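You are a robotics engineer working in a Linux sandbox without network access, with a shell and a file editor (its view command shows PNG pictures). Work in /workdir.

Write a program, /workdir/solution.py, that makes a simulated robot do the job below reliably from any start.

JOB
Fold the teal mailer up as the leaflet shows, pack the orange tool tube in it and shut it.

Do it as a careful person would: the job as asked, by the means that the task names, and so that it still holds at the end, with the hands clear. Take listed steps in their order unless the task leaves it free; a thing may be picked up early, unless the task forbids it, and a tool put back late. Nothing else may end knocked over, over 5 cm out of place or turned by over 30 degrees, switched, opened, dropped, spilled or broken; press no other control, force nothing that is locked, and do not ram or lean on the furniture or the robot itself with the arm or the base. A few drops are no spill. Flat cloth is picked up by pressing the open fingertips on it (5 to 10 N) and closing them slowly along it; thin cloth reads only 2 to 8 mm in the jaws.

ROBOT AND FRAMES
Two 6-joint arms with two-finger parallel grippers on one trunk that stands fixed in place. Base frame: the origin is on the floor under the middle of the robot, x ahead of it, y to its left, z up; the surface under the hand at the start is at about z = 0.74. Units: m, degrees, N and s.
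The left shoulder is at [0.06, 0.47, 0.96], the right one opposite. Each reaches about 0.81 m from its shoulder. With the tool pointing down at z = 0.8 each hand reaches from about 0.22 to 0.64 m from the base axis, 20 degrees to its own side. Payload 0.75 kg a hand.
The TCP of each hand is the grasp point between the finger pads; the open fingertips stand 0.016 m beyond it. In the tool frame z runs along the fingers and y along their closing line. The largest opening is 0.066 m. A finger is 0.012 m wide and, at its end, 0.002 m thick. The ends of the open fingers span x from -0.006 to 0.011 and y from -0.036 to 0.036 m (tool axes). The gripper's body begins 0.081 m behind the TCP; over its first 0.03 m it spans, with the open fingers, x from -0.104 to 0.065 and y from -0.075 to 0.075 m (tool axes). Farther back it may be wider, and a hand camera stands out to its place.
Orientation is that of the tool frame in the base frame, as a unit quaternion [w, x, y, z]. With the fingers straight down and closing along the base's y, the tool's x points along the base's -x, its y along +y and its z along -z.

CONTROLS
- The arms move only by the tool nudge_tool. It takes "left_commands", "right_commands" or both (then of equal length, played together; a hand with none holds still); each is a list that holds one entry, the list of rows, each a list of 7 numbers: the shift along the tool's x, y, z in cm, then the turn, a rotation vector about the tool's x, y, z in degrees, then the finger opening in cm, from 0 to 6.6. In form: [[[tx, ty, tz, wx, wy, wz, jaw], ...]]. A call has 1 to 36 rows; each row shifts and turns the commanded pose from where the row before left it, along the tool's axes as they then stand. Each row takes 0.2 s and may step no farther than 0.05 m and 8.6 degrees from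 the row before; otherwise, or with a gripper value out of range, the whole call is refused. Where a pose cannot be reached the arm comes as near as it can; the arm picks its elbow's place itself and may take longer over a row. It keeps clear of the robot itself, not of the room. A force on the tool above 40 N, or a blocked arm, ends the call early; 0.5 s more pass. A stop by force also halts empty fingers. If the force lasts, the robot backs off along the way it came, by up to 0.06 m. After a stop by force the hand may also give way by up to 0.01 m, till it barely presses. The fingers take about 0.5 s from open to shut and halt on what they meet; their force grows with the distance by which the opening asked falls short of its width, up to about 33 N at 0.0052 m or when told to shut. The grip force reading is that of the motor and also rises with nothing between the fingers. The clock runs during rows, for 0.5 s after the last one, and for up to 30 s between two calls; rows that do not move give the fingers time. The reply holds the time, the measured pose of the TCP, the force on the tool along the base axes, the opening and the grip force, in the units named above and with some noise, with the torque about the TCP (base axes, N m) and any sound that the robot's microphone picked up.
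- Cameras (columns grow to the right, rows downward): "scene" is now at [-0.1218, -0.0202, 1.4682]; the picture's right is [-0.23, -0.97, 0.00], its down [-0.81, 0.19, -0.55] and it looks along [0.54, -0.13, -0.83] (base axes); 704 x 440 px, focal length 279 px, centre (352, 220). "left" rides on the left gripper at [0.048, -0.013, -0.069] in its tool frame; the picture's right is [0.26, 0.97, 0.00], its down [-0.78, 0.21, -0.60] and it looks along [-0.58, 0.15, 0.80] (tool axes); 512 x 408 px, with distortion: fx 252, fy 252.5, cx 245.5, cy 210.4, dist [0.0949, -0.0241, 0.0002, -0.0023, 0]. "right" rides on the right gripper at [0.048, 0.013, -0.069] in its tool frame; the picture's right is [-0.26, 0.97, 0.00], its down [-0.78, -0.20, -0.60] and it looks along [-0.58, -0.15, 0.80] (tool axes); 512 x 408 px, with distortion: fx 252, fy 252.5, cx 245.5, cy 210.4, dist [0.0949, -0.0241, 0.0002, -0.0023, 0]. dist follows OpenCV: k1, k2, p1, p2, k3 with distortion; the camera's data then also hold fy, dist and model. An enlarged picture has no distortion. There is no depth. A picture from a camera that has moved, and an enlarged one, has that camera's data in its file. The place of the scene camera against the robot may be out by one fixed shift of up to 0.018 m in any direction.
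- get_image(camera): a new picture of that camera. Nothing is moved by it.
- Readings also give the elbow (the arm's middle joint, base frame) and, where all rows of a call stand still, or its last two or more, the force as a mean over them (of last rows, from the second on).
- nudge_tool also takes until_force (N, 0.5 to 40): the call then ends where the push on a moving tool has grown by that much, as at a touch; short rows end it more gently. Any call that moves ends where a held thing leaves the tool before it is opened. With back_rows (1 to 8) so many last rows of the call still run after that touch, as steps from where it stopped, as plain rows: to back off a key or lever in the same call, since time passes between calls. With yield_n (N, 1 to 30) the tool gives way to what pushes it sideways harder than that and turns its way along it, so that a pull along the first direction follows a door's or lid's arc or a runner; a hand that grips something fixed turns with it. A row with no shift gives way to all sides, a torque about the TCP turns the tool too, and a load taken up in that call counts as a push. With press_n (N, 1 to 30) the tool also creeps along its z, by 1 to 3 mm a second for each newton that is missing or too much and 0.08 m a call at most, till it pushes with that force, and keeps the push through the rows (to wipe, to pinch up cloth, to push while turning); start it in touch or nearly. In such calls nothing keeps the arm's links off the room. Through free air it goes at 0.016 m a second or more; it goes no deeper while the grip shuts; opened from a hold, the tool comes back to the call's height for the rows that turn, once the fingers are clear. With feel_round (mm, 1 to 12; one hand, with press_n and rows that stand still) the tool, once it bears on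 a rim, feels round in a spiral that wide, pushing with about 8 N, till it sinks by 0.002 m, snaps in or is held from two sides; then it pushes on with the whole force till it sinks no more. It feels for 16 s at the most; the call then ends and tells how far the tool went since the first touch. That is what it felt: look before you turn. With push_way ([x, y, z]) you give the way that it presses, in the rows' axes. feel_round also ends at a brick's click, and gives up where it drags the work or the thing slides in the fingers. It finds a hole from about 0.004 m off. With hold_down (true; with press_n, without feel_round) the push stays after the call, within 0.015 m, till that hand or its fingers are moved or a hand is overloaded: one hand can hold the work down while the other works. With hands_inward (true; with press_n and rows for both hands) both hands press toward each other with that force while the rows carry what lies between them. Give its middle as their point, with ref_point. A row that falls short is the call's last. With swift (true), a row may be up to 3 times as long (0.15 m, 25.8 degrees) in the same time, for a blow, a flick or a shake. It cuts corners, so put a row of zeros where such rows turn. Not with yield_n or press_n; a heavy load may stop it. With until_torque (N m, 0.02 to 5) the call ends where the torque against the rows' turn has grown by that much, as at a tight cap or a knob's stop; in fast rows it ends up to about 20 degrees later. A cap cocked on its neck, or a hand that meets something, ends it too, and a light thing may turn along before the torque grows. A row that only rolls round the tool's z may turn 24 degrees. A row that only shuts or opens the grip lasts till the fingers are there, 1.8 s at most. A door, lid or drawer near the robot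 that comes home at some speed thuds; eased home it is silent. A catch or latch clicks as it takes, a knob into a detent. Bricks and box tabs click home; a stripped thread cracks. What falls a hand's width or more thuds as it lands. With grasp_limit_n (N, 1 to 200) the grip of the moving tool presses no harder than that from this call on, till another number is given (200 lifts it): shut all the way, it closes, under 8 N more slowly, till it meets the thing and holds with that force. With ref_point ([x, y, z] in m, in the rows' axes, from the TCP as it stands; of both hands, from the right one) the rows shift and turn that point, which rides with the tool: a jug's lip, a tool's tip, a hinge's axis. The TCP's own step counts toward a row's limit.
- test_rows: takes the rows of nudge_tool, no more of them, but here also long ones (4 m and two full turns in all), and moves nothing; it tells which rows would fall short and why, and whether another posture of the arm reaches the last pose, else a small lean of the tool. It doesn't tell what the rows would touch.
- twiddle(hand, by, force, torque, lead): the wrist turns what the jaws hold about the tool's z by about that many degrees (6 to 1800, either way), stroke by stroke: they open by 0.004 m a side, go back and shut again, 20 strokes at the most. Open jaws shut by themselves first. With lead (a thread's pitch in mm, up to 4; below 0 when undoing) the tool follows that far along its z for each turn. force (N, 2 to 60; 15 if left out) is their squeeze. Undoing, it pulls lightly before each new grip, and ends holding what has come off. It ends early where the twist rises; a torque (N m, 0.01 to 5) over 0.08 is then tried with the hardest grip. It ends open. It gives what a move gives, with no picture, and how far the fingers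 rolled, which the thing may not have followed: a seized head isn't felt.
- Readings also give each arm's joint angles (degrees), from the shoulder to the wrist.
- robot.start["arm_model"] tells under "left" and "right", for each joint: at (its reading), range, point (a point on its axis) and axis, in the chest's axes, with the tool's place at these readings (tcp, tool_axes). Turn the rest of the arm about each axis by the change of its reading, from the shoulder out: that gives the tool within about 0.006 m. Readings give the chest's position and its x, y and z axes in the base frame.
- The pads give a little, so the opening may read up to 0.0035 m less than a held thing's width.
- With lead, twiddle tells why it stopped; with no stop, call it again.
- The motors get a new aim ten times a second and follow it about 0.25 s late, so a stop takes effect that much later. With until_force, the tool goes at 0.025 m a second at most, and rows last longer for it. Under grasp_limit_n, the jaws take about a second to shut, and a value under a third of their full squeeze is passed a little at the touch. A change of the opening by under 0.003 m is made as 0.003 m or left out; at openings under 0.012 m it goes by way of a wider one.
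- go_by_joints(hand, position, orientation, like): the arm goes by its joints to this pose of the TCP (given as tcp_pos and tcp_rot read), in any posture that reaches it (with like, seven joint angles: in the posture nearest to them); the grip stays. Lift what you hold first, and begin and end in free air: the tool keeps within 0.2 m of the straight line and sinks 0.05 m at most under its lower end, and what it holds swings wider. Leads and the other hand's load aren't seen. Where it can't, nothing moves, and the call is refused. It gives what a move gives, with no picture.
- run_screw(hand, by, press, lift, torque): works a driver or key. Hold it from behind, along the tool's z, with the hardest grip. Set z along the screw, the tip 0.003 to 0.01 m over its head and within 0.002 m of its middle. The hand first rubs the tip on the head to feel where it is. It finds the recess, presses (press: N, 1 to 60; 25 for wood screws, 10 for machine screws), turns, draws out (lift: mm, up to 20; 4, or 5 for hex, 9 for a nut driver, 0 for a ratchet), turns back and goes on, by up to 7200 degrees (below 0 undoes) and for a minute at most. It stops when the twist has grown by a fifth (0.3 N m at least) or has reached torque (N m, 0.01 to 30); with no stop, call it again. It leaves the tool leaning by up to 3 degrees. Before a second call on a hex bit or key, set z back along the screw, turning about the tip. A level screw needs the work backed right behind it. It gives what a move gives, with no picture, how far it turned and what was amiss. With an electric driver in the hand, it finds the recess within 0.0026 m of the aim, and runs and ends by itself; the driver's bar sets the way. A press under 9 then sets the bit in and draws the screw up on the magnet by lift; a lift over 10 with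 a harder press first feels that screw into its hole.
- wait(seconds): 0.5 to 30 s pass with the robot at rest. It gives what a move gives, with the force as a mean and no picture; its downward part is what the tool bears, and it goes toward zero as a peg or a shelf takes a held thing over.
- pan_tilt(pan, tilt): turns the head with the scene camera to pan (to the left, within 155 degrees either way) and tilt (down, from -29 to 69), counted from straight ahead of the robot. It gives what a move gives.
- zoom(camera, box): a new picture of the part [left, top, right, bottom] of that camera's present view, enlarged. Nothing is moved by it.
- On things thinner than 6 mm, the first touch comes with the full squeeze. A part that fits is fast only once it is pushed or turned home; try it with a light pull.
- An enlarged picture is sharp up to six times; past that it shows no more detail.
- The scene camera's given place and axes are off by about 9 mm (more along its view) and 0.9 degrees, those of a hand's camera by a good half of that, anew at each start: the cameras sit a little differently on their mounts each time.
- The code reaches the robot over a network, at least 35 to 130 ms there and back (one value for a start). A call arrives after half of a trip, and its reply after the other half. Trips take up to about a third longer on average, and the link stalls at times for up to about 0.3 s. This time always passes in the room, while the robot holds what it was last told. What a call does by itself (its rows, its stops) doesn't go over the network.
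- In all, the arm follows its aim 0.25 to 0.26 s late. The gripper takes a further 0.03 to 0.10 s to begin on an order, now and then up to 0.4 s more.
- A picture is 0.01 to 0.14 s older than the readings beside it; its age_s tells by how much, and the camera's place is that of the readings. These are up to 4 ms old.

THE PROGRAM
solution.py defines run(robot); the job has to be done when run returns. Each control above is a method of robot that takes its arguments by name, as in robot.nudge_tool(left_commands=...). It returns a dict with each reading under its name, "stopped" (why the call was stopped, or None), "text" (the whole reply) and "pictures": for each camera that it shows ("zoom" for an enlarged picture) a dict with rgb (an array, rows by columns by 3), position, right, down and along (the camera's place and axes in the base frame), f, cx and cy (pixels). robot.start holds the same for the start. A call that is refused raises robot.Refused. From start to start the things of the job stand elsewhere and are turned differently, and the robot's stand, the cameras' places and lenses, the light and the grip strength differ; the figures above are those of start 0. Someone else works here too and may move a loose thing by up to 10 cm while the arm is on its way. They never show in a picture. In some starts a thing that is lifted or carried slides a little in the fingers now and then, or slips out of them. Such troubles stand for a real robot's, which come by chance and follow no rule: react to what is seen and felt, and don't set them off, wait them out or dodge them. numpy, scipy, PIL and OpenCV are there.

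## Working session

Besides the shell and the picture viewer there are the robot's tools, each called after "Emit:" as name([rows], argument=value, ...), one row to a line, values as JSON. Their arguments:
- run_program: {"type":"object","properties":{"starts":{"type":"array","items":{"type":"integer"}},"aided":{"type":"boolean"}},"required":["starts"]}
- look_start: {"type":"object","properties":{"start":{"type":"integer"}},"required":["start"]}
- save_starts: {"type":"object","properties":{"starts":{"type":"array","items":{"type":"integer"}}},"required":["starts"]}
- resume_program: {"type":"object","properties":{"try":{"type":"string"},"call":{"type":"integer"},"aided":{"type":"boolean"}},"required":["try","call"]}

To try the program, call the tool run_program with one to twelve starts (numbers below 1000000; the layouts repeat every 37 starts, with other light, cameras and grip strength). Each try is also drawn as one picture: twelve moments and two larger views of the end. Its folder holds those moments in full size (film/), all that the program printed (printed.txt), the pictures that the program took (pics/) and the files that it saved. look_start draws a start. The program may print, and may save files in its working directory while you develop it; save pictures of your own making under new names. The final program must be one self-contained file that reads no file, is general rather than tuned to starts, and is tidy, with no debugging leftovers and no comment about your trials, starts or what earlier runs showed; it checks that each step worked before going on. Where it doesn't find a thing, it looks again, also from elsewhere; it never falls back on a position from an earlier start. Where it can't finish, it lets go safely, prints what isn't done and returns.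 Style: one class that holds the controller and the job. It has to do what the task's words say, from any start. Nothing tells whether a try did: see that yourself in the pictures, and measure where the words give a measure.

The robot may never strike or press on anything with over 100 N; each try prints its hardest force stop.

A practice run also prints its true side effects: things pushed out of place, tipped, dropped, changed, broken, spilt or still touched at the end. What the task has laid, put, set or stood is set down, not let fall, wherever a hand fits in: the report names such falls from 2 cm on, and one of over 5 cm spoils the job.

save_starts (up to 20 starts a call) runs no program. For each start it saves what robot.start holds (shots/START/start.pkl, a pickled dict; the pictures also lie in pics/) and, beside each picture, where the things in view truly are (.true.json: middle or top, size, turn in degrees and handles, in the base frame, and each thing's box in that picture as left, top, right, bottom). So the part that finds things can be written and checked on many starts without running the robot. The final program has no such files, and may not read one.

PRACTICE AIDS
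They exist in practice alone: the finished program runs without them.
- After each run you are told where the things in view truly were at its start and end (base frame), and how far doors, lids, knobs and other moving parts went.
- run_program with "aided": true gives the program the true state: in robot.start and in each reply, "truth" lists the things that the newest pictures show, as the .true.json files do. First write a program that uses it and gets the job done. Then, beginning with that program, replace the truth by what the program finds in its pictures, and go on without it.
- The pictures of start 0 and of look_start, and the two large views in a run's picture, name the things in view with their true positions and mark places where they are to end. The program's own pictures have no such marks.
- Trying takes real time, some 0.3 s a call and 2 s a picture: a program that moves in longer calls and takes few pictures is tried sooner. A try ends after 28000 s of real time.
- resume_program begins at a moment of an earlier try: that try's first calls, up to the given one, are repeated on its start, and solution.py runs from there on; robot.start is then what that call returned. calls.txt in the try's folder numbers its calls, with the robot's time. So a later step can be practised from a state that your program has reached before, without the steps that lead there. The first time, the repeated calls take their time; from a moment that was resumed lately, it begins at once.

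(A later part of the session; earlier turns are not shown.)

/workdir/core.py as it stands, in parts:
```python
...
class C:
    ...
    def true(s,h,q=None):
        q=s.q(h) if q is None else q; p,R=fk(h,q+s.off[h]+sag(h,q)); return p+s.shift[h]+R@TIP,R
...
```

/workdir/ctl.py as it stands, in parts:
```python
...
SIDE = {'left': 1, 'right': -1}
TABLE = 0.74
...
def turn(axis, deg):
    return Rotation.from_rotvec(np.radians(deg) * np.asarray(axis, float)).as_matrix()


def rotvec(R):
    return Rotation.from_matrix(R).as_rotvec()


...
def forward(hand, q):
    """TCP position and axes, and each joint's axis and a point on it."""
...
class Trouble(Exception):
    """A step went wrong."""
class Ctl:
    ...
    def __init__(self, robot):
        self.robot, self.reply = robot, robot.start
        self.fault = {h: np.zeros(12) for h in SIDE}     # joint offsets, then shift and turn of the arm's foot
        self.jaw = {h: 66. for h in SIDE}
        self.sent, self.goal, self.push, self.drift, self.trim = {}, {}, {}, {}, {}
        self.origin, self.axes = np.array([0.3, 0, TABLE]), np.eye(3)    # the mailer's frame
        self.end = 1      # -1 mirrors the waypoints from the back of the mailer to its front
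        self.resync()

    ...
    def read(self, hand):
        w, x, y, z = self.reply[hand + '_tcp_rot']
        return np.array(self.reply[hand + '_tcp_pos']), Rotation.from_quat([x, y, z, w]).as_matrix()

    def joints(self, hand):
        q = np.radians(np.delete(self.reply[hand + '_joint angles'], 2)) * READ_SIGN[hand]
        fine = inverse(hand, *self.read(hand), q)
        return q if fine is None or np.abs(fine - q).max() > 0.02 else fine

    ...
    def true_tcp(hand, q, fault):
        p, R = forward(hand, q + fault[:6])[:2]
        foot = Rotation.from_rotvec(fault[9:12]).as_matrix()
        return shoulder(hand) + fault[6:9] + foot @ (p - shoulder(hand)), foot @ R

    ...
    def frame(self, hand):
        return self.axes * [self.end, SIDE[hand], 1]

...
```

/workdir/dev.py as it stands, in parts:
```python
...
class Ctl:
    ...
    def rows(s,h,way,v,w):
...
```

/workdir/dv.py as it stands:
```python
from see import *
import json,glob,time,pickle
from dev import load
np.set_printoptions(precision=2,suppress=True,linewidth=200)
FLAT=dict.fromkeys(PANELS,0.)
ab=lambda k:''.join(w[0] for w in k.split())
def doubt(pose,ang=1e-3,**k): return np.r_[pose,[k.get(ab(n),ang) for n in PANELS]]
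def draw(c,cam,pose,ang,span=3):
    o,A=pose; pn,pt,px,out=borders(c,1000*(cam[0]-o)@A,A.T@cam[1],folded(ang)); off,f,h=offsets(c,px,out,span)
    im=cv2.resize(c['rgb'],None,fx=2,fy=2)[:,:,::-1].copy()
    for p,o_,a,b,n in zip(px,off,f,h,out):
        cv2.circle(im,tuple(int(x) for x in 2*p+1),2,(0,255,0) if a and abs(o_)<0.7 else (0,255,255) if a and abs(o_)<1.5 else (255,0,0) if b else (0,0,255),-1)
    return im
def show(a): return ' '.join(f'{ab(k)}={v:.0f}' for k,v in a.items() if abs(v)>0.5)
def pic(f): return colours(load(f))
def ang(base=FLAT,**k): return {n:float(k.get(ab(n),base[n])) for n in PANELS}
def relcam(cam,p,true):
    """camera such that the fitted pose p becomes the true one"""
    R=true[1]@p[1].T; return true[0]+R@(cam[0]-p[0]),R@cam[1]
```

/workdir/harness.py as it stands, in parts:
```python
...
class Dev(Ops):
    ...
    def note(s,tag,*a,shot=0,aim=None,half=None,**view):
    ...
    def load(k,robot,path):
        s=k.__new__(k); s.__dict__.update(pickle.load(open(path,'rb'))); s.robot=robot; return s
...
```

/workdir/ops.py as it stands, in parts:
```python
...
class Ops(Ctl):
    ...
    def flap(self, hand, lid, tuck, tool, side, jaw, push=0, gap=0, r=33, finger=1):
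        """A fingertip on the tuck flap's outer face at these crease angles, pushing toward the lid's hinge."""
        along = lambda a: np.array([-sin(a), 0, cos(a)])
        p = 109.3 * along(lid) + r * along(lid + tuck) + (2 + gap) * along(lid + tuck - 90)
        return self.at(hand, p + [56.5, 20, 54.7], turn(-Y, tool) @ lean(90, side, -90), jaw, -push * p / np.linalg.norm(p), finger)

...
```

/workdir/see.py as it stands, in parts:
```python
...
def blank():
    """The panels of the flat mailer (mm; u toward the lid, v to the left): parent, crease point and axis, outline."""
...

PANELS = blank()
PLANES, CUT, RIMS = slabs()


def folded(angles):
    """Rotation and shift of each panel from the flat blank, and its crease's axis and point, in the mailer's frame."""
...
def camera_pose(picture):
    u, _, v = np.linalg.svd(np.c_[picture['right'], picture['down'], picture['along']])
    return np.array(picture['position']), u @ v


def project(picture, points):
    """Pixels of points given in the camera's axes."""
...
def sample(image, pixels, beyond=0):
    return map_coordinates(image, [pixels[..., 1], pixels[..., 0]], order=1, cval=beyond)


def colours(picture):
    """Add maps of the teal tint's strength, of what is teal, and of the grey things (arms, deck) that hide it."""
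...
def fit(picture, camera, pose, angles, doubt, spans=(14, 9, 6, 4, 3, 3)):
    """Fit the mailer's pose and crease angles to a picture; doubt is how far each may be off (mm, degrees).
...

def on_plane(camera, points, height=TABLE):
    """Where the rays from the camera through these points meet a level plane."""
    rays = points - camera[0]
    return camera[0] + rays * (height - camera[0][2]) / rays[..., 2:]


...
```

View /workdir/m.png

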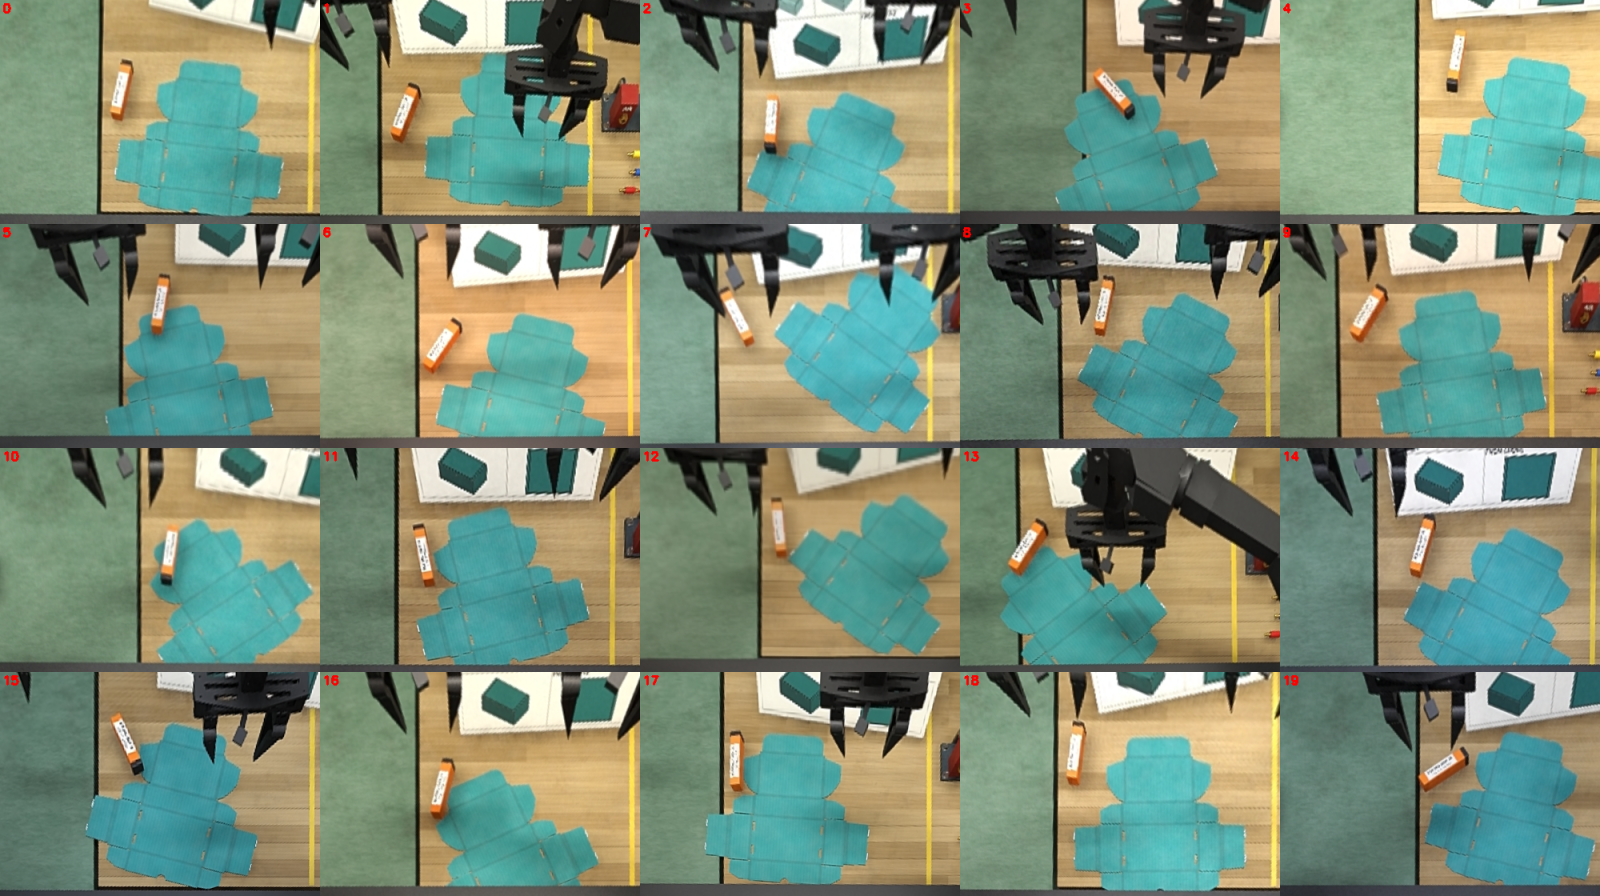

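```bash
cd /workdir; python - <<'E'
s=open('see.py').read()
s=s[:s.index('def on_plane')]
s=s.replace('''PANELS = blank()
''','''PANELS = blank()
FLAT = dict.fromkeys(PANELS, 0.)
''')
s+='''def corners(angles):
    """The corners of each panel in the mailer's frame."""
    R, t = folded(angles)[:2]
    return [np.array(outline) @ R[i, :, :2].T + t[i] for i, (*_, outline) in enumerate(PANELS.values())]


def block(low, high):
    return np.array([[x, y, z] for x in (low[0], high[0]) for y in (low[1], high[1]) for z in (low[2], high[2])])


def heading_of(axes):
    return np.degrees(np.arctan2(axes[1, 0], axes[0, 0]))


CELL = 0.003
GRID = np.dstack(np.broadcast_arrays(np.arange(0, 0.85, CELL)[:, None], np.arange(-0.55, 0.6, CELL), TABLE))


def from_above(picture, camera, image, beyond=0):
    """A map of the picture, laid out on the grid of the table top."""
    return sample(image.astype('f4'), project(picture, (GRID - camera[0]) @ camera[1]), beyond)


def cover(votes, camera, near, solids, headings):
    """The pose on the table at which convex solids, each given with the index of its map, cover the most votes."""
    best = -np.inf, None, 0
    for heading in headings:
        axes = turn(Z, heading)
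        rays = [(kind, near + points @ axes.T / 1000 - camera[0]) for kind, points in solids]
        shadows = [(kind, (camera[0] + r * (TABLE - camera[0][2]) / r[:, 2:] - near)[:, 1::-1] / CELL)
                   for kind, r in sorted(rays, key=lambda solid: -np.linalg.norm(solid[1].mean(0)))]
        half = int(max(np.abs(shadow).max() for _, shadow in shadows)) + 2
        shape = np.zeros((2 * half + 1, 2 * half + 1), 'u1')
        for kind, shadow in shadows:
            cv2.fillConvexPoly(shape, cv2.convexHull((16 * (shadow + half)).astype('i4')), kind + 1, shift=4)
        score = sum(cv2.filter2D(vote, -1, (shape == kind + 1).astype('f4'), borderType=cv2.BORDER_CONSTANT)
                    for kind, vote in enumerate(votes))
        if score.max() > best[0]:
            best = score.max(), (GRID[np.unravel_index(score.argmax(), score.shape)], axes), score.max() / (shape > 0).sum()
    return best[1:]


def search(picture, camera, near, angles, headings):
    """The pose at which the mailer's outline best covers what is teal, and how well it does."""
    vote = from_above(picture, camera, 2 * picture['teal'] - 1 + picture['grey'])
    return cover([vote], camera, near, [(0, points) for points in corners(angles)], headings)


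def search_tube(picture, camera, near, headings):
    """The pose at which the tube best covers what is orange or its white label, and its cap what is black."""
    hue, strength, light = cv2.split(cv2.cvtColor(picture['rgb'].astype('f4') / 255, cv2.COLOR_RGB2HSV))
    orange, white = (hue > 12) & (hue < 37) & (strength > 0.62) & (light > 0.25), (strength < 0.25) & (light > 0.5)
    votes = [from_above(picture, camera, image, -0.5) for image in (2 * orange + 0.6 * white - 0.5, (light < 0.3) - 0.5)]
    return cover(votes, camera, near, [(0, block((-65, -13, 0), (52, 13, 26))), (1, block((52, -13, 0), (65, 13, 27)))], headings)


def doubts(pose, angle=1e-3, loose=(), wide=15):
    return np.r_[pose, [wide if name in loose else angle if name != 'floor' else 1e-3 for name in PANELS]]


def share(result):
    """Of the border points of a fit that are not hidden, the share that were met."""
    met, missed = (sum(count.values()) for count in result[2:4])
    return met / (met + missed + 10)


def merit(result):
    return sum(result[2].values()) - 0.7 * sum(result[3].values())


# Places (mm above the table) and leans from which the left hand's camera looks at the flat blank.
WIDE_VIEWS = [((380, 70, 200), (40, 45, 5)), ((360, 200, 160), (120, 25, -125)), ((290, 90, 180), (145, 55, 130))]
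CLOSE_VIEWS = [((340, 240, 120), (55, 40, -135)), ((320, 220, 200), (115, 50, 55)), ((340, 100, 200), (30, 50, 25))]
FLIPPED_VIEWS = [((370, 240, 140), (45, 50, -130)), ((380, 190, 110), (125, 55, -80)), ((300, 260, 200), (100, 55, 100))]
# How far an arm's joint readings, its foot and its camera's mount may be off; then the same for the scene camera.
ARM_DOUBT = np.r_[np.radians([0.5, 1, 1, 2, 2, 3]), np.tile([0.005] * 3 + [0.009] * 3, 2)]
SCENE_DOUBT = np.array([0.015] * 3 + [0.016] * 3)


class Eyes(Ctl):
    # ---------------------------------------------------------------- seeing

    def picture(self, points=None):
        """A new picture of the scene camera, enlarged round these points, and where that camera truly is."""
        if points is None:
            picture = self.wide = self.robot.get_image(camera='scene')['pictures']['scene']
        else:
            place, view = self.true_camera('scene', self.wide, None, self.fault['scene'])
            pixels, size = project(self.wide, (points - place) @ view), np.array(self.wide['rgb'].shape[1::-1])
            half = size * np.clip(((np.ptp(pixels, axis=0) + 18) / size).max(), 1 / 6, 1) / 2
            middle = np.clip((pixels.min(0) + pixels.max(0)) / 2, half, size - half)
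            picture = self.robot.zoom(camera='scene', box=[float(a) for a in (*(middle - half), *(middle + half))])['pictures']['zoom']
        return colours(picture), self.true_camera('scene', picture, None, self.fault['scene'])

    def true_camera(self, name, picture, q, fault):
        place, view = camera_pose(picture)
        tilt = Rotation.from_rotvec(fault[-3:]).as_matrix()
        if name == 'scene':
            return place + fault[:3], tilt @ view
        (p, R), (true_p, true_R) = forward(name, q)[:2], self.true_tcp(name, q, fault)
        return true_p + true_R @ ((place - p) @ R + fault[12:15]), true_R @ tilt @ R.T @ view

    def extent(self):
        return self.origin + np.vstack(corners(self.angles)) @ self.axes.T / 1000

    def find_mailer(self, headings, pans=(0, 25, -25)):
        """Search the whole bench for the mailer, turning the head if need be."""
        for pan in pans:
            if pan != self.pan:
                self.pan, self.reply = pan, self.robot.pan_tilt(pan=pan, tilt=55)
            picture, camera = self.picture()
            for _ in range(1 + (max(self.angles.values()) > 30)):
                (self.origin, self.axes), score = search(picture, camera, self.origin, self.angles, headings)
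            if score > 0.4:
                return
        raise Trouble('the mailer is not to be seen')

    def sight(self, name):
        """Take a picture of the flat blank and keep it for finding out how the robot's readings err."""
        if name == 'scene':
            picture, q = self.picture(self.extent())[0], None
        else:
            picture, q = colours(self.robot.get_image(camera=name)['pictures'][name]), self.joints(name)
        self.sights.append(dict(name=name, picture=picture, q=q, place=len(self.places) - 1, merit=0))
        self.match(self.sights[-1], anew=True)

    def match(self, sight, anew=False):
        """Fit the blank in a kept picture; keep the best fit as its pose in that camera's axes, with its weight."""
        picture = sight['picture']
        camera = self.true_camera(sight['name'], picture, sight['q'], self.fault[sight['name']])
        poses = [(self.origin, self.axes)]
        if anew:
            poses.append(search(picture, camera, self.origin, FLAT, heading_of(self.axes) + np.arange(-10, 11, 4))[0])
        for pose in poses:
            result = fit(picture, camera, pose, FLAT, doubts([30, 30, 30, 5, 5, 5]), (24, 16, 12, 8, 5, 3, 3, 3)[0 if anew else 3:])
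            if share(result) > 0.65 and merit(result) > max(50, sight['merit']):
                (origin, axes), lever = result[0], np.eye(6)
                lever[:3, 3:] = np.radians(np.cross(np.eye(3), 1000 * (origin - camera[0]) @ axes).T)
                spread = result[4][:6, :6] + lever @ np.diag([0.3] * 3 + [0.05] * 3) ** 2 @ lever.T * (sight['name'] != 'scene')
                sight.update(merit=merit(result), pose=((origin - camera[0]) @ camera[1], camera[1].T @ axes),
                             weight=np.linalg.inv(np.linalg.cholesky(spread)))

    def adjust(self):
        """Find the errors of both arms and all cameras, and the blank's places, that best explain all sights."""
        doubt = np.r_[ARM_DOUBT, ARM_DOUBT, SCENE_DOUBT]
        good = [sight for sight in self.sights if sight['merit']]

        def split(x):
            return dict(left=x[:18], right=x[18:36], scene=x[36:42]), x[42:].reshape(-1, 3)

        def errors(x):
            (fault, places), rows = split(x), [x[:42] / doubt]
            for sight in good:
                p, R = self.true_camera(sight['name'], sight['picture'], sight['q'], fault[sight['name']])
                (*place, heading), (shift, tilt) = places[sight['place']], sight['pose']
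                axes = turn(Z, heading)
                miss = sight['weight'] @ np.r_[1000 * (p + R @ shift - [*place, TABLE]) @ axes, np.degrees(rotvec(axes.T @ R @ tilt))]
                rows.append(miss / (1 + miss @ miss / 25) ** 0.25)
            return np.concatenate(rows)

        x = np.concatenate([self.fault['left'], self.fault['right'], self.fault['scene'], *self.places])
        x = least_squares(errors, x, x_scale=np.r_[doubt, np.tile([0.01, 0.01, 1], len(self.places))], max_nfev=12, ftol=1e-3).x
        self.fault, places = split(x)
        self.places = list(places)
        self.origin, self.axes = np.array([*places[-1][:2], TABLE]), turn(Z, places[-1][2])
        self.note('adjust', len(good), len(self.sights), errors(x)[42:].std())

    def look(self, *loose, find=True):
        """Measure where the mailer is and how it is folded; the named creases may stand at any angle."""
        for _ in range(2):
            picture, camera = self.picture(self.extent())
            doubt = doubts([8, 8, 0.3, 0.2, 0.2, 2.5], 3, [name for name in PANELS if any(word in name for word in loose)])
            best = fit(picture, camera, (self.origin, self.axes), self.angles, doubt)
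            for word in loose:
                start = best[1]
                for guess in self.guesses(word):
                    best = max(best, fit(picture, camera, best[0], {**start, **guess}, doubt, (12, 7, 4, 3)), key=merit)
            best = fit(picture, camera, *best[:2], doubts([4, 4, 0.3, 0.2, 0.2, 1], 2), (4, 3, 3))
            self.seen(best)
            if share(best) > 0.6:
                (origin, axes), angles = best[:2]
                self.origin, self.axes = np.array([*origin[:2], TABLE]), turn(Z, heading_of(axes))
                self.angles = {name: angles[name] if name in ' '.join(loose) or best[2][name] > 5 else self.angles[name]
                               for name in PANELS}
                return
            if not find:
                break
            self.find_mailer(heading_of(self.axes) + np.arange(-45, 46, 5), [self.pan])
        raise Trouble('the mailer is not where it was expected')

    @staticmethod
    def guesses(word):
        """Angles from which to try fitting a crease, or the three creases of a hand's side flap."""
        if word in SIDE:
            return [{word + ' outer': outer, word + ' top': bend, word + ' inner': bend}
                    for outer in range(0, 91, 18) for bend in range(0, 91, 15)]
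        return [{word: angle} for angle in range(-45 if 'ear' in word else 0, 135 if 'wall' in word else 115, 12)]

    def find_tube(self):
        """The pose of the tube on the table; x is its long axis."""
        for points in (block((0.3, -0.1, TABLE), (0.66, 0.48, TABLE)), block((0.2, -0.45, TABLE), (0.7, 0.2, TABLE)), None):
            (place, axes), score = search_tube(*self.picture(points), np.array([0.5, 0.15, TABLE]), range(0, 360, 10))
            if score > 0.15:
                pose, score = search_tube(*self.picture(place + block([-0.08] * 2 + [0], [0.08] * 2 + [0.03])), place,
                                          heading_of(axes) + np.r_[-10:11:2, 170:191:2])
                self.note('tube', *1000 * pose[0][:2], heading_of(pose[1]), score)
                if score > 0.3:
                    return pose
        raise Trouble('the tube is not to be seen')

    def study_bench(self):
        """Find the gap at the bench's left edge, and how near the leaflet's foot comes."""
        picture, camera = self.picture(block((0.28, -0.15, TABLE), (0.74, 0.42, TABLE)))
        high, low = (from_above(picture, camera, image) for image in (picture['rgb'].max(2), picture['rgb'].min(2)))
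        x, y = GRID[:, 0, 0], GRID[0, :, 1]
        dark = np.convolve((high < 55)[(x > 0.28) & (x < 0.6)].mean(0), [0.25, 0.5, 0.25], 'same') * (np.abs(y - 0.22) < 0.18)
        gap = (dark > 0.6 * dark.max()) & (np.abs(y - y[dark.argmax()]) < 0.012)
        self.gap = y[gap].mean() if dark.max() > 0.2 else None
        white = cv2.morphologyEx(((low > 0.8 * high) & (low > 140)).astype('u1'), cv2.MORPH_CLOSE, np.ones((3, 3)))
        white = cv2.morphologyEx(white, cv2.MORPH_OPEN, np.ones((9, 9)))[:, np.abs(y) < 0.1].any(1) & (x > 0.45)
        self.foot = x[white].min() if white.any() else x[-1]
        self.note('bench', 1000 * (self.gap or 0), 1000 * self.foot, dark.max())
'''
open('see.py','w').write(s)
s=open('ctl.py').read()
s=s.replace('''        self.fault = {h: np.zeros(12) for h in SIDE}     # joint offsets, then shift and turn of the arm's foot
''','''        self.fault = dict(left=np.zeros(18), right=np.zeros(18), scene=np.zeros(6))
        self.sights, self.places, self.wide, self.pan = [], [], None, None
''')
open('ctl.py','w').write(s)
E
cat > v8.py <<'E'
from dv import *
for i in range(20):
    s=pickle.load(open(f'shots/{i}/start.pkl','rb')); c=colours(s['pictures']['scene']); cam=camera_pose(c)
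    d=json.load(open(f'shots/{i}/pics/000_scene.true.json')); d=d if isinstance(d,list) else d.get('things',d); t=[t for t in d if t['name']=='orange tool tube'][0]
    m=[t for t in d if t['name']=='teal mailer'][0]; t0=time.time(); pose,q=search(c,cam,np.array([.3,0,TABLE]),FLAT,range(-180,180,5)); sh=(pose[0]-m['centre'])*[1,1,0]; t1=time.time()
    p,sc=search_tube(c,cam,np.array([.5,.15,TABLE]),range(0,360,10))
    print(i,round(q,2),(1000*(p[0]-sh-t['centre'])[:2]).round(),round((heading_of(p[1])-t['yaw']+180)%360-180),round(sc,2),round(t1-t0,1),round(time.time()-t1,1))
E
OMP_NUM_THREADS=1 python v8.py
```

```text
0 0.82 [11. -3.] 2 0.34 0.3 0.4
1 0.68 [ 1. -3.] 1 0.66 0.3 0.4
2 0.63 [364. 341.] 83 0.14 0.3 0.4
3 0.64 [  0. -16.] -1 0.37 0.3 0.4
4 0.88 [203. 156.] 110 0.1 0.3 0.4
5 0.69 [13. -8.] -1 0.17 0.3 0.4
6 0.62 [-1. -2.] -5 0.5 0.3 0.4
7 0.89 [247. 268.] -127 0.14 0.3 0.4
8 0.76 [ 6. -1.] 2 0.36 0.3 0.4
9 0.8 [7. 4.] 2 0.66 0.3 0.3
10 0.68 [ 310. -412.] 89 0.14 0.3 0.4
11 0.91 [1. 5.] -1 0.4 0.3 0.3
12 0.69 [ 24. 229.] -45 0.12 0.3 0.4
13 0.67 [14.  5.] 2 0.63 0.3 0.3
14 0.8 [ 5. 10.] -4 0.37 0.3 0.3
15 0.93 [7. 2.] -4 0.3 0.3 0.4
16 0.61 [10. -1.] -6 0.51 0.3 0.3
17 0.79 [ 5. -8.] 0 0.51 0.3 0.3
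18 0.93 [6. 1.] -3 0.32 0.3 0.4
19 0.87 [-1. -6.] -4 0.59 0.3 0.4
```

```bash
cd /workdir && ls && wc -l ctl.py ops.py see.py harness.py mock.py
```

```text
__pycache__
cal.pkl
cal2.pkl
cal3.pkl
cal4.pkl
cam18.pkl
cand.pkl
core.py
ctl.py
ctl_v2.py
dev.py
dv.py
flat.png
harness.py
kin.py
last.sh
m.png
m1.py
m2.py
mock.py
mont.py
o.txt
ops.py
ops_v1.py
ops_v2.py
pics
plot.py
runs
see.py
shots
solution.py
start0
t1.py
t10.py
t11.py
t12.py
t13.py
t2.py
t3.py
t4.py
t5.py
t6.py
t7.py
t8.py
t9.py
v1.py
v2.py
v3.py
v4.py
v5.py
v6.py
v7.py
v8.py
views.pkl
vis.py
  267 ctl.py
  359 ops.py
  404 see.py
   93 harness.py
  137 mock.py
 1260 total
```

```bash
cd /workdir && cat ctl.py
```

```text
import numpy as np
from scipy.spatial.transform import Rotation

SIDE = {'left': 1, 'right': -1}
TABLE = 0.74
TIP = np.array([0.0047, 0, 0.016])           # middle of the fingertips, tool frame
SERVO = np.array([130, 220, 250, 35, 125, 10.])   # joint stiffness, N m / rad
MOST_TRIM = np.radians([4, 2.5, 2, 7, 2.5, 5])
Q_LOW = np.radians([-175, -104, 2, -175, -105, -175])
Q_HIGH = np.radians([175, 70, 178, 175, 126, 175])
UPRIGHT = np.array([0, 0.5, 1.3, 0, 20, 0])       # picks the posture with the wrist bent downward
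READ_SIGN = {'left': np.array([-1, 1, 1, -1, 1, -1]), 'right': np.ones(6)}
FLANGE = np.array([[0, 0, 1], [0, 1, 0], [-1, 0, 0.]])
X, Y, Z = np.eye(3)


def cos(deg):
    return np.cos(np.radians(deg))


def sin(deg):
    return np.sin(np.radians(deg))


def turn(axis, deg):
    return Rotation.from_rotvec(np.radians(deg) * np.asarray(axis, float)).as_matrix()


def rotvec(R):
    return Rotation.from_matrix(R).as_rotvec()


def lean(azimuth, tilt, roll=0):
    """A tool pointing down, rolled about the vertical, whose body then leans toward an azimuth."""
    return turn([-sin(azimuth), cos(azimuth), 0], tilt) @ turn(Z, roll) @ np.diag([-1., 1, -1])


def shoulder(hand):
    return np.array([0.06, 0.47 * SIDE[hand], 0.96])


def forward(hand, q):
    """TCP position and axes, and each joint's axis and a point on it."""
    d = np.degrees(q)
    waist = turn(Z, d[0])
    upper = waist @ turn(Y, d[1])
    fore = upper @ turn(Y, d[2] - 90)
    twist = fore @ turn(X, d[3])
    bend = twist @ turn(Y, d[4])
    elbow = shoulder(hand) + upper @ [0.06, 0, 0.3]
    wrist = elbow + 0.3 * fore[:, 0]
    axes = np.array([Z, upper[:, 1], fore[:, 1], fore[:, 0], twist[:, 1], bend[:, 0]])
    points = np.array([shoulder(hand), shoulder(hand), elbow, wrist, wrist, wrist])
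    return wrist + 0.2 * bend[:, 0], bend @ turn(X, d[5]) @ FLANGE, axes, points


def inverse(hand, p, R, near):
    """The joint angles nearest to `near` that put the TCP at p, R; None when out of reach."""
    w = p - 0.2 * R[:, 2] - shoulder(hand)
    a, b, d, crook = np.hypot(0.06, 0.3), 0.3, np.linalg.norm(w), np.arctan2(0.06, 0.3)
    if d >= a + b:
        return None
    q1 = np.arctan2(w[1], w[0])
    q2 = np.arctan2(np.hypot(w[0], w[1]), w[2]) - np.arccos((a * a + d * d - b * b) / (2 * a * d)) - crook
    q3 = np.pi - np.arccos((a * a + b * b - d * d) / (2 * a * b)) + crook
    N = (turn(Z, np.degrees(q1)) @ turn(Y, np.degrees(q2 + q3) - 90)).T @ R @ FLANGE.T
    q4, q5, q6 = np.arctan2(N[1, 0], -N[2, 0]), np.arccos(np.clip(N[0, 0], -1, 1)), np.arctan2(N[0, 1], N[0, 2])
    both = [np.array([q1, q2, q3, q4, q5, q6]),
            np.array([q1, q2, q3, q4 - np.copysign(np.pi, q4), -q5, q6 - np.copysign(np.pi, q6)])]
    return min(both, key=lambda q: np.abs(q - near).sum())


class Trouble(Exception):
    """A step went wrong."""


class Ctl:
    DROOP = 1

    def __init__(self, robot):
        self.robot, self.reply = robot, robot.start
        self.fault = dict(left=np.zeros(18), right=np.zeros(18), scene=np.zeros(6))
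        self.sights, self.places, self.wide, self.pan = [], [], None, None
        self.jaw = {h: 66. for h in SIDE}
        self.sent, self.goal, self.push, self.drift, self.trim = {}, {}, {}, {}, {}
        self.origin, self.axes = np.array([0.3, 0, TABLE]), np.eye(3)    # the mailer's frame
        self.end = 1      # -1 mirrors the waypoints from the back of the mailer to its front
        self.resync()

    # ------------------------------------------------------------------ arms

    def read(self, hand):
        w, x, y, z = self.reply[hand + '_tcp_rot']
        return np.array(self.reply[hand + '_tcp_pos']), Rotation.from_quat([x, y, z, w]).as_matrix()

    def joints(self, hand):
        q = np.radians(np.delete(self.reply[hand + '_joint angles'], 2)) * READ_SIGN[hand]
        fine = inverse(hand, *self.read(hand), q)
        return q if fine is None or np.abs(fine - q).max() > 0.02 else fine

    @staticmethod
    def true_tcp(hand, q, fault):
        p, R = forward(hand, q + fault[:6])[:2]
        foot = Rotation.from_rotvec(fault[9:12]).as_matrix()
        return shoulder(hand) + fault[6:9] + foot @ (p - shoulder(hand)), foot @ R

    def true_tip(self, hand):
        p, R = self.true_tcp(hand, self.joints(hand), self.fault[hand])
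        return p + R @ TIP, R

    def solve(self, hand, tip, R, near):
        """The joint readings at which the fingertips truly are at this pose."""
        fault = self.fault[hand]
        foot = Rotation.from_rotvec(fault[9:12]).as_matrix()
        q = inverse(hand, shoulder(hand) + foot.T @ (tip - R @ TIP - fault[6:9] - shoulder(hand)), foot.T @ R, near)
        if q is None or (q - fault[:6] < Q_LOW).any() or (q - fault[:6] > Q_HIGH).any():
            raise Trouble(f'the {hand} hand cannot reach {tip.round(3)}')
        return q - fault[:6]

    def resync(self):
        """Take the measured poses as the commanded ones, as the robot does after a stop."""
        for h in SIDE:
            self.sent[h] = self.halted(h)
            self.goal[h] = (*self.true_tip(h), self.joints(h))
            self.push[h], self.drift[h], self.trim[h] = np.zeros(3), np.zeros(6), np.zeros(6)

    def sag(self, hand, q):
        """How far each joint hangs behind its aim from the arm's weight, and from friction."""
        _, R, axes, points = forward(hand, q)
        moment = 0.88 * (points[2] - points[0]) + 1.44 * (points[3] - points[0]) + 0.103 * R[:, 2] - 0.014 * R[:, 0]
        load = 9.81 * np.cross(axes[1], Z) @ moment
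        return (self.DROOP * np.radians([-0.02, -0.175 * load, -0.35, 0.05, -0.17, -0.08]),
                np.radians([0.14, 0.52 + 0.075 * load, 0.42, 0.17, 0.18, 0.15]))

    def halted(self, hand):
        """The pose that the robot aims at after a stop."""
        q = self.joints(hand)
        return forward(hand, q + 0.67 * self.sag(hand, q)[0])[:2]

    def command(self, hand):
        """The pose to ask for, so that the soft, rubbing joints end at the goal and push as wanted."""
        tip, _, q = self.goal[hand]
        _, _, axes, points = forward(hand, q)
        droop, friction = self.sag(hand, q)
        give = np.cross(axes, tip - points) @ self.push[hand] / SERVO
        return forward(hand, q + self.trim[hand] + droop + self.drift[hand] * friction + give)[:2]

    def row(self, hand):
        (p0, R0), (p, R) = self.sent[hand], self.command(hand)
        step, twist = p - p0, np.degrees(rotvec(R0.T @ R))
        share = 1 / max(1, np.linalg.norm(step) / 0.049, np.linalg.norm(twist) / 8.5)
        self.sent[hand] = p0 + share * step, R0 @ turn(twist, share)
        return [float(a) for a in (*(100 * share * R0.T @ step), *(share * twist), self.jaw[hand] / 10)]

    def jump(self, hand, way, near=UPRIGHT):
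        """Go by the joints; this also ties the commanded pose to a known one."""
        tip, R = way[:2]
        q = self.solve(hand, tip, R, near)
        self.drift[hand], self.push[hand], self.trim[hand] = np.sign(q - self.joints(hand)), np.zeros(3), np.zeros(6)
        self.goal[hand] = tip, R, q
        p, R = self.sent[hand] = self.command(hand)
        x, y, z, w = map(float, Rotation.from_matrix(R).as_quat())
        like = np.insert(np.degrees(q) * READ_SIGN[hand], 2, 0)
        self.reply = self.robot.go_by_joints(hand=hand, position=[float(a) for a in p], orientation=[w, x, y, z],
                                             like=[float(a) for a in like])

    def plan(self, ways, speed, spin):
        """Cut each hand's way into steps of one row: (tip, R, joints, jaw, the leg's last jaw, push)."""
        legs = {}
        for h, way in ways.items():
            last, legs[h] = (*self.goal[h][:2], self.jaw[h], self.push[h]), []
            for point in way:
                twist = np.degrees(rotvec(last[1].T @ point[1]))
                need = max(5000 * np.linalg.norm(point[0] - last[0]) / speed, 5 * np.linalg.norm(twist) / spin,
                           np.linalg.norm(point[3] - last[3]) / 6, abs(point[2] - last[2]) / 22, 1)
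                legs[h].append([last, point, twist, int(np.ceil(need - 1e-6))])
                last = point
        if len({len(leg) for leg in legs.values()}) == 1:
            for together in zip(*legs.values()):
                count = max(leg[3] for leg in together)
                for leg in together:
                    leg[3] = count
        steps = {h: [] for h in legs}
        for h in legs:
            q = self.goal[h][2]
            for a, b, twist, count in legs[h]:
                for k in np.arange(1, count + 1) / count:
                    tip, R = a[0] + (b[0] - a[0]) * k, a[1] @ turn(twist, k)
                    q = self.solve(h, tip, R, q)
                    steps[h].append((tip, R, q, a[2] + (b[2] - a[2]) * k, b[2], a[3] + (b[3] - a[3]) * k))
        return steps

    def move(self, ways, speed=150, hold=0, spin=33, trim=None, **options):
        """Lead the hands through their lists of waypoints, in step where the lists are equally long.

        With trim, that share of the present error is added to what the hands lean against a load; else that fades."""
        steps = self.plan(ways, speed, spin)
        total = max(map(len, steps.values())) + hold
        trims = {h: (self.trim[h], np.zeros(6) if trim is None else
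                     np.clip(self.trim[h] + trim * (self.goal[h][2] - self.joints(h)), -MOST_TRIM, MOST_TRIM)) for h in steps}
        first = 0
        while first < total:
            rows = {h: [] for h in steps}
            for h in steps:
                for i in range(first, min(first + 36, total)):
                    tip, R, q, jaw, last_jaw, self.push[h] = steps[h][min(i, len(steps[h]) - 1)]
                    self.drift[h] = np.clip(self.drift[h] + (q - self.goal[h][2]) / 0.002, -1, 1)
                    self.trim[h] = trims[h][0] + (trims[h][1] - trims[h][0]) * min(1, (i + 1) / min(len(steps[h]), 4))
                    self.goal[h] = tip, R, q
                    if abs(jaw - last_jaw) < 3.5 or jaw < 12 and last_jaw < self.jaw[h]:
                        self.jaw[h] = last_jaw
                    elif abs(jaw - self.jaw[h]) > 3.5 and jaw >= 12:
                        self.jaw[h] = jaw
                    rows[h].append(self.row(h))
            self.reply = self.robot.nudge_tool(**{h + '_commands': [r] for h, r in rows.items()}, **options)
            stop = self.reply['stopped']
            if not stop:
                first += 36
            elif 'left the tool' in stop:      # card that springs off a finger counts as a lost hold: go on from there
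                first += int(stop.split()[3]) - 1
                total = max(total, first + 2)
                for h in SIDE:
                    self.sent[h] = self.halted(h)
                    steps.setdefault(h, [(*self.goal[h], self.jaw[h], self.jaw[h], self.push[h])])
                    trims.setdefault(h, (self.trim[h], self.trim[h]))
            else:
                self.resync()
                raise Trouble(stop)

    def stay(self, hand):
        return *self.goal[hand][:2], self.jaw[hand], self.push[hand]

    def miss(self, hand):
        return 1000 * np.linalg.norm(self.true_tip(hand)[0] - self.goal[hand][0])

    def shortfall(self, hand, way):
        """The force along a direction that would make up for what the fingertips lag that way."""
        tip, _, q = self.goal[hand]
        _, _, axes, points = forward(hand, q)
        return way @ (tip - self.true_tip(hand)[0]) / ((np.cross(axes, tip - points) @ way) ** 2 / SERVO).sum()

    def follow(self, hand, way, speed=40, rounds=3):
        """Follow waypoints one call at a time, making up for what the load bends the arm."""
        for point in way:
            self.move({hand: [point]}, speed, 1, 25, trim=0.8)
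        for _ in range(rounds):
            if self.miss(hand) > 1.5:
                self.move({hand: [self.stay(hand)]}, hold=1, trim=0.8)

    # ------------------------------------------------------ the mailer's frame

    def at(self, hand, p, R, jaw=0, push=(0, 0, 0), finger=0):
        """A waypoint in the mailer's frame (mm), written for the left hand and mirrored for the right.

        p is where the middle of the fingertips goes, or with finger = +-1 the tip on that side of the tool's y."""
        frame = self.frame(hand)
        p = np.array(p, float) - R[:, 1] * finger * (jaw / 2 + 1.5)
        return self.origin + frame @ p / 1000, frame @ R * [1, self.end * SIDE[hand], 1], jaw, frame @ push

    def frame(self, hand):
        return self.axes * [self.end, SIDE[hand], 1]

    def where(self, hand, finger=0):
        """The measured place of a fingertip, in the terms of at()."""
        tip, R = self.true_tip(hand)
        tip = tip + R[:, 1] * finger * self.end * SIDE[hand] * (self.reply[hand + '_grip_width'] / 2 + 0.0015)
        return 1000 * (tip - self.origin) @ self.frame(hand)
```

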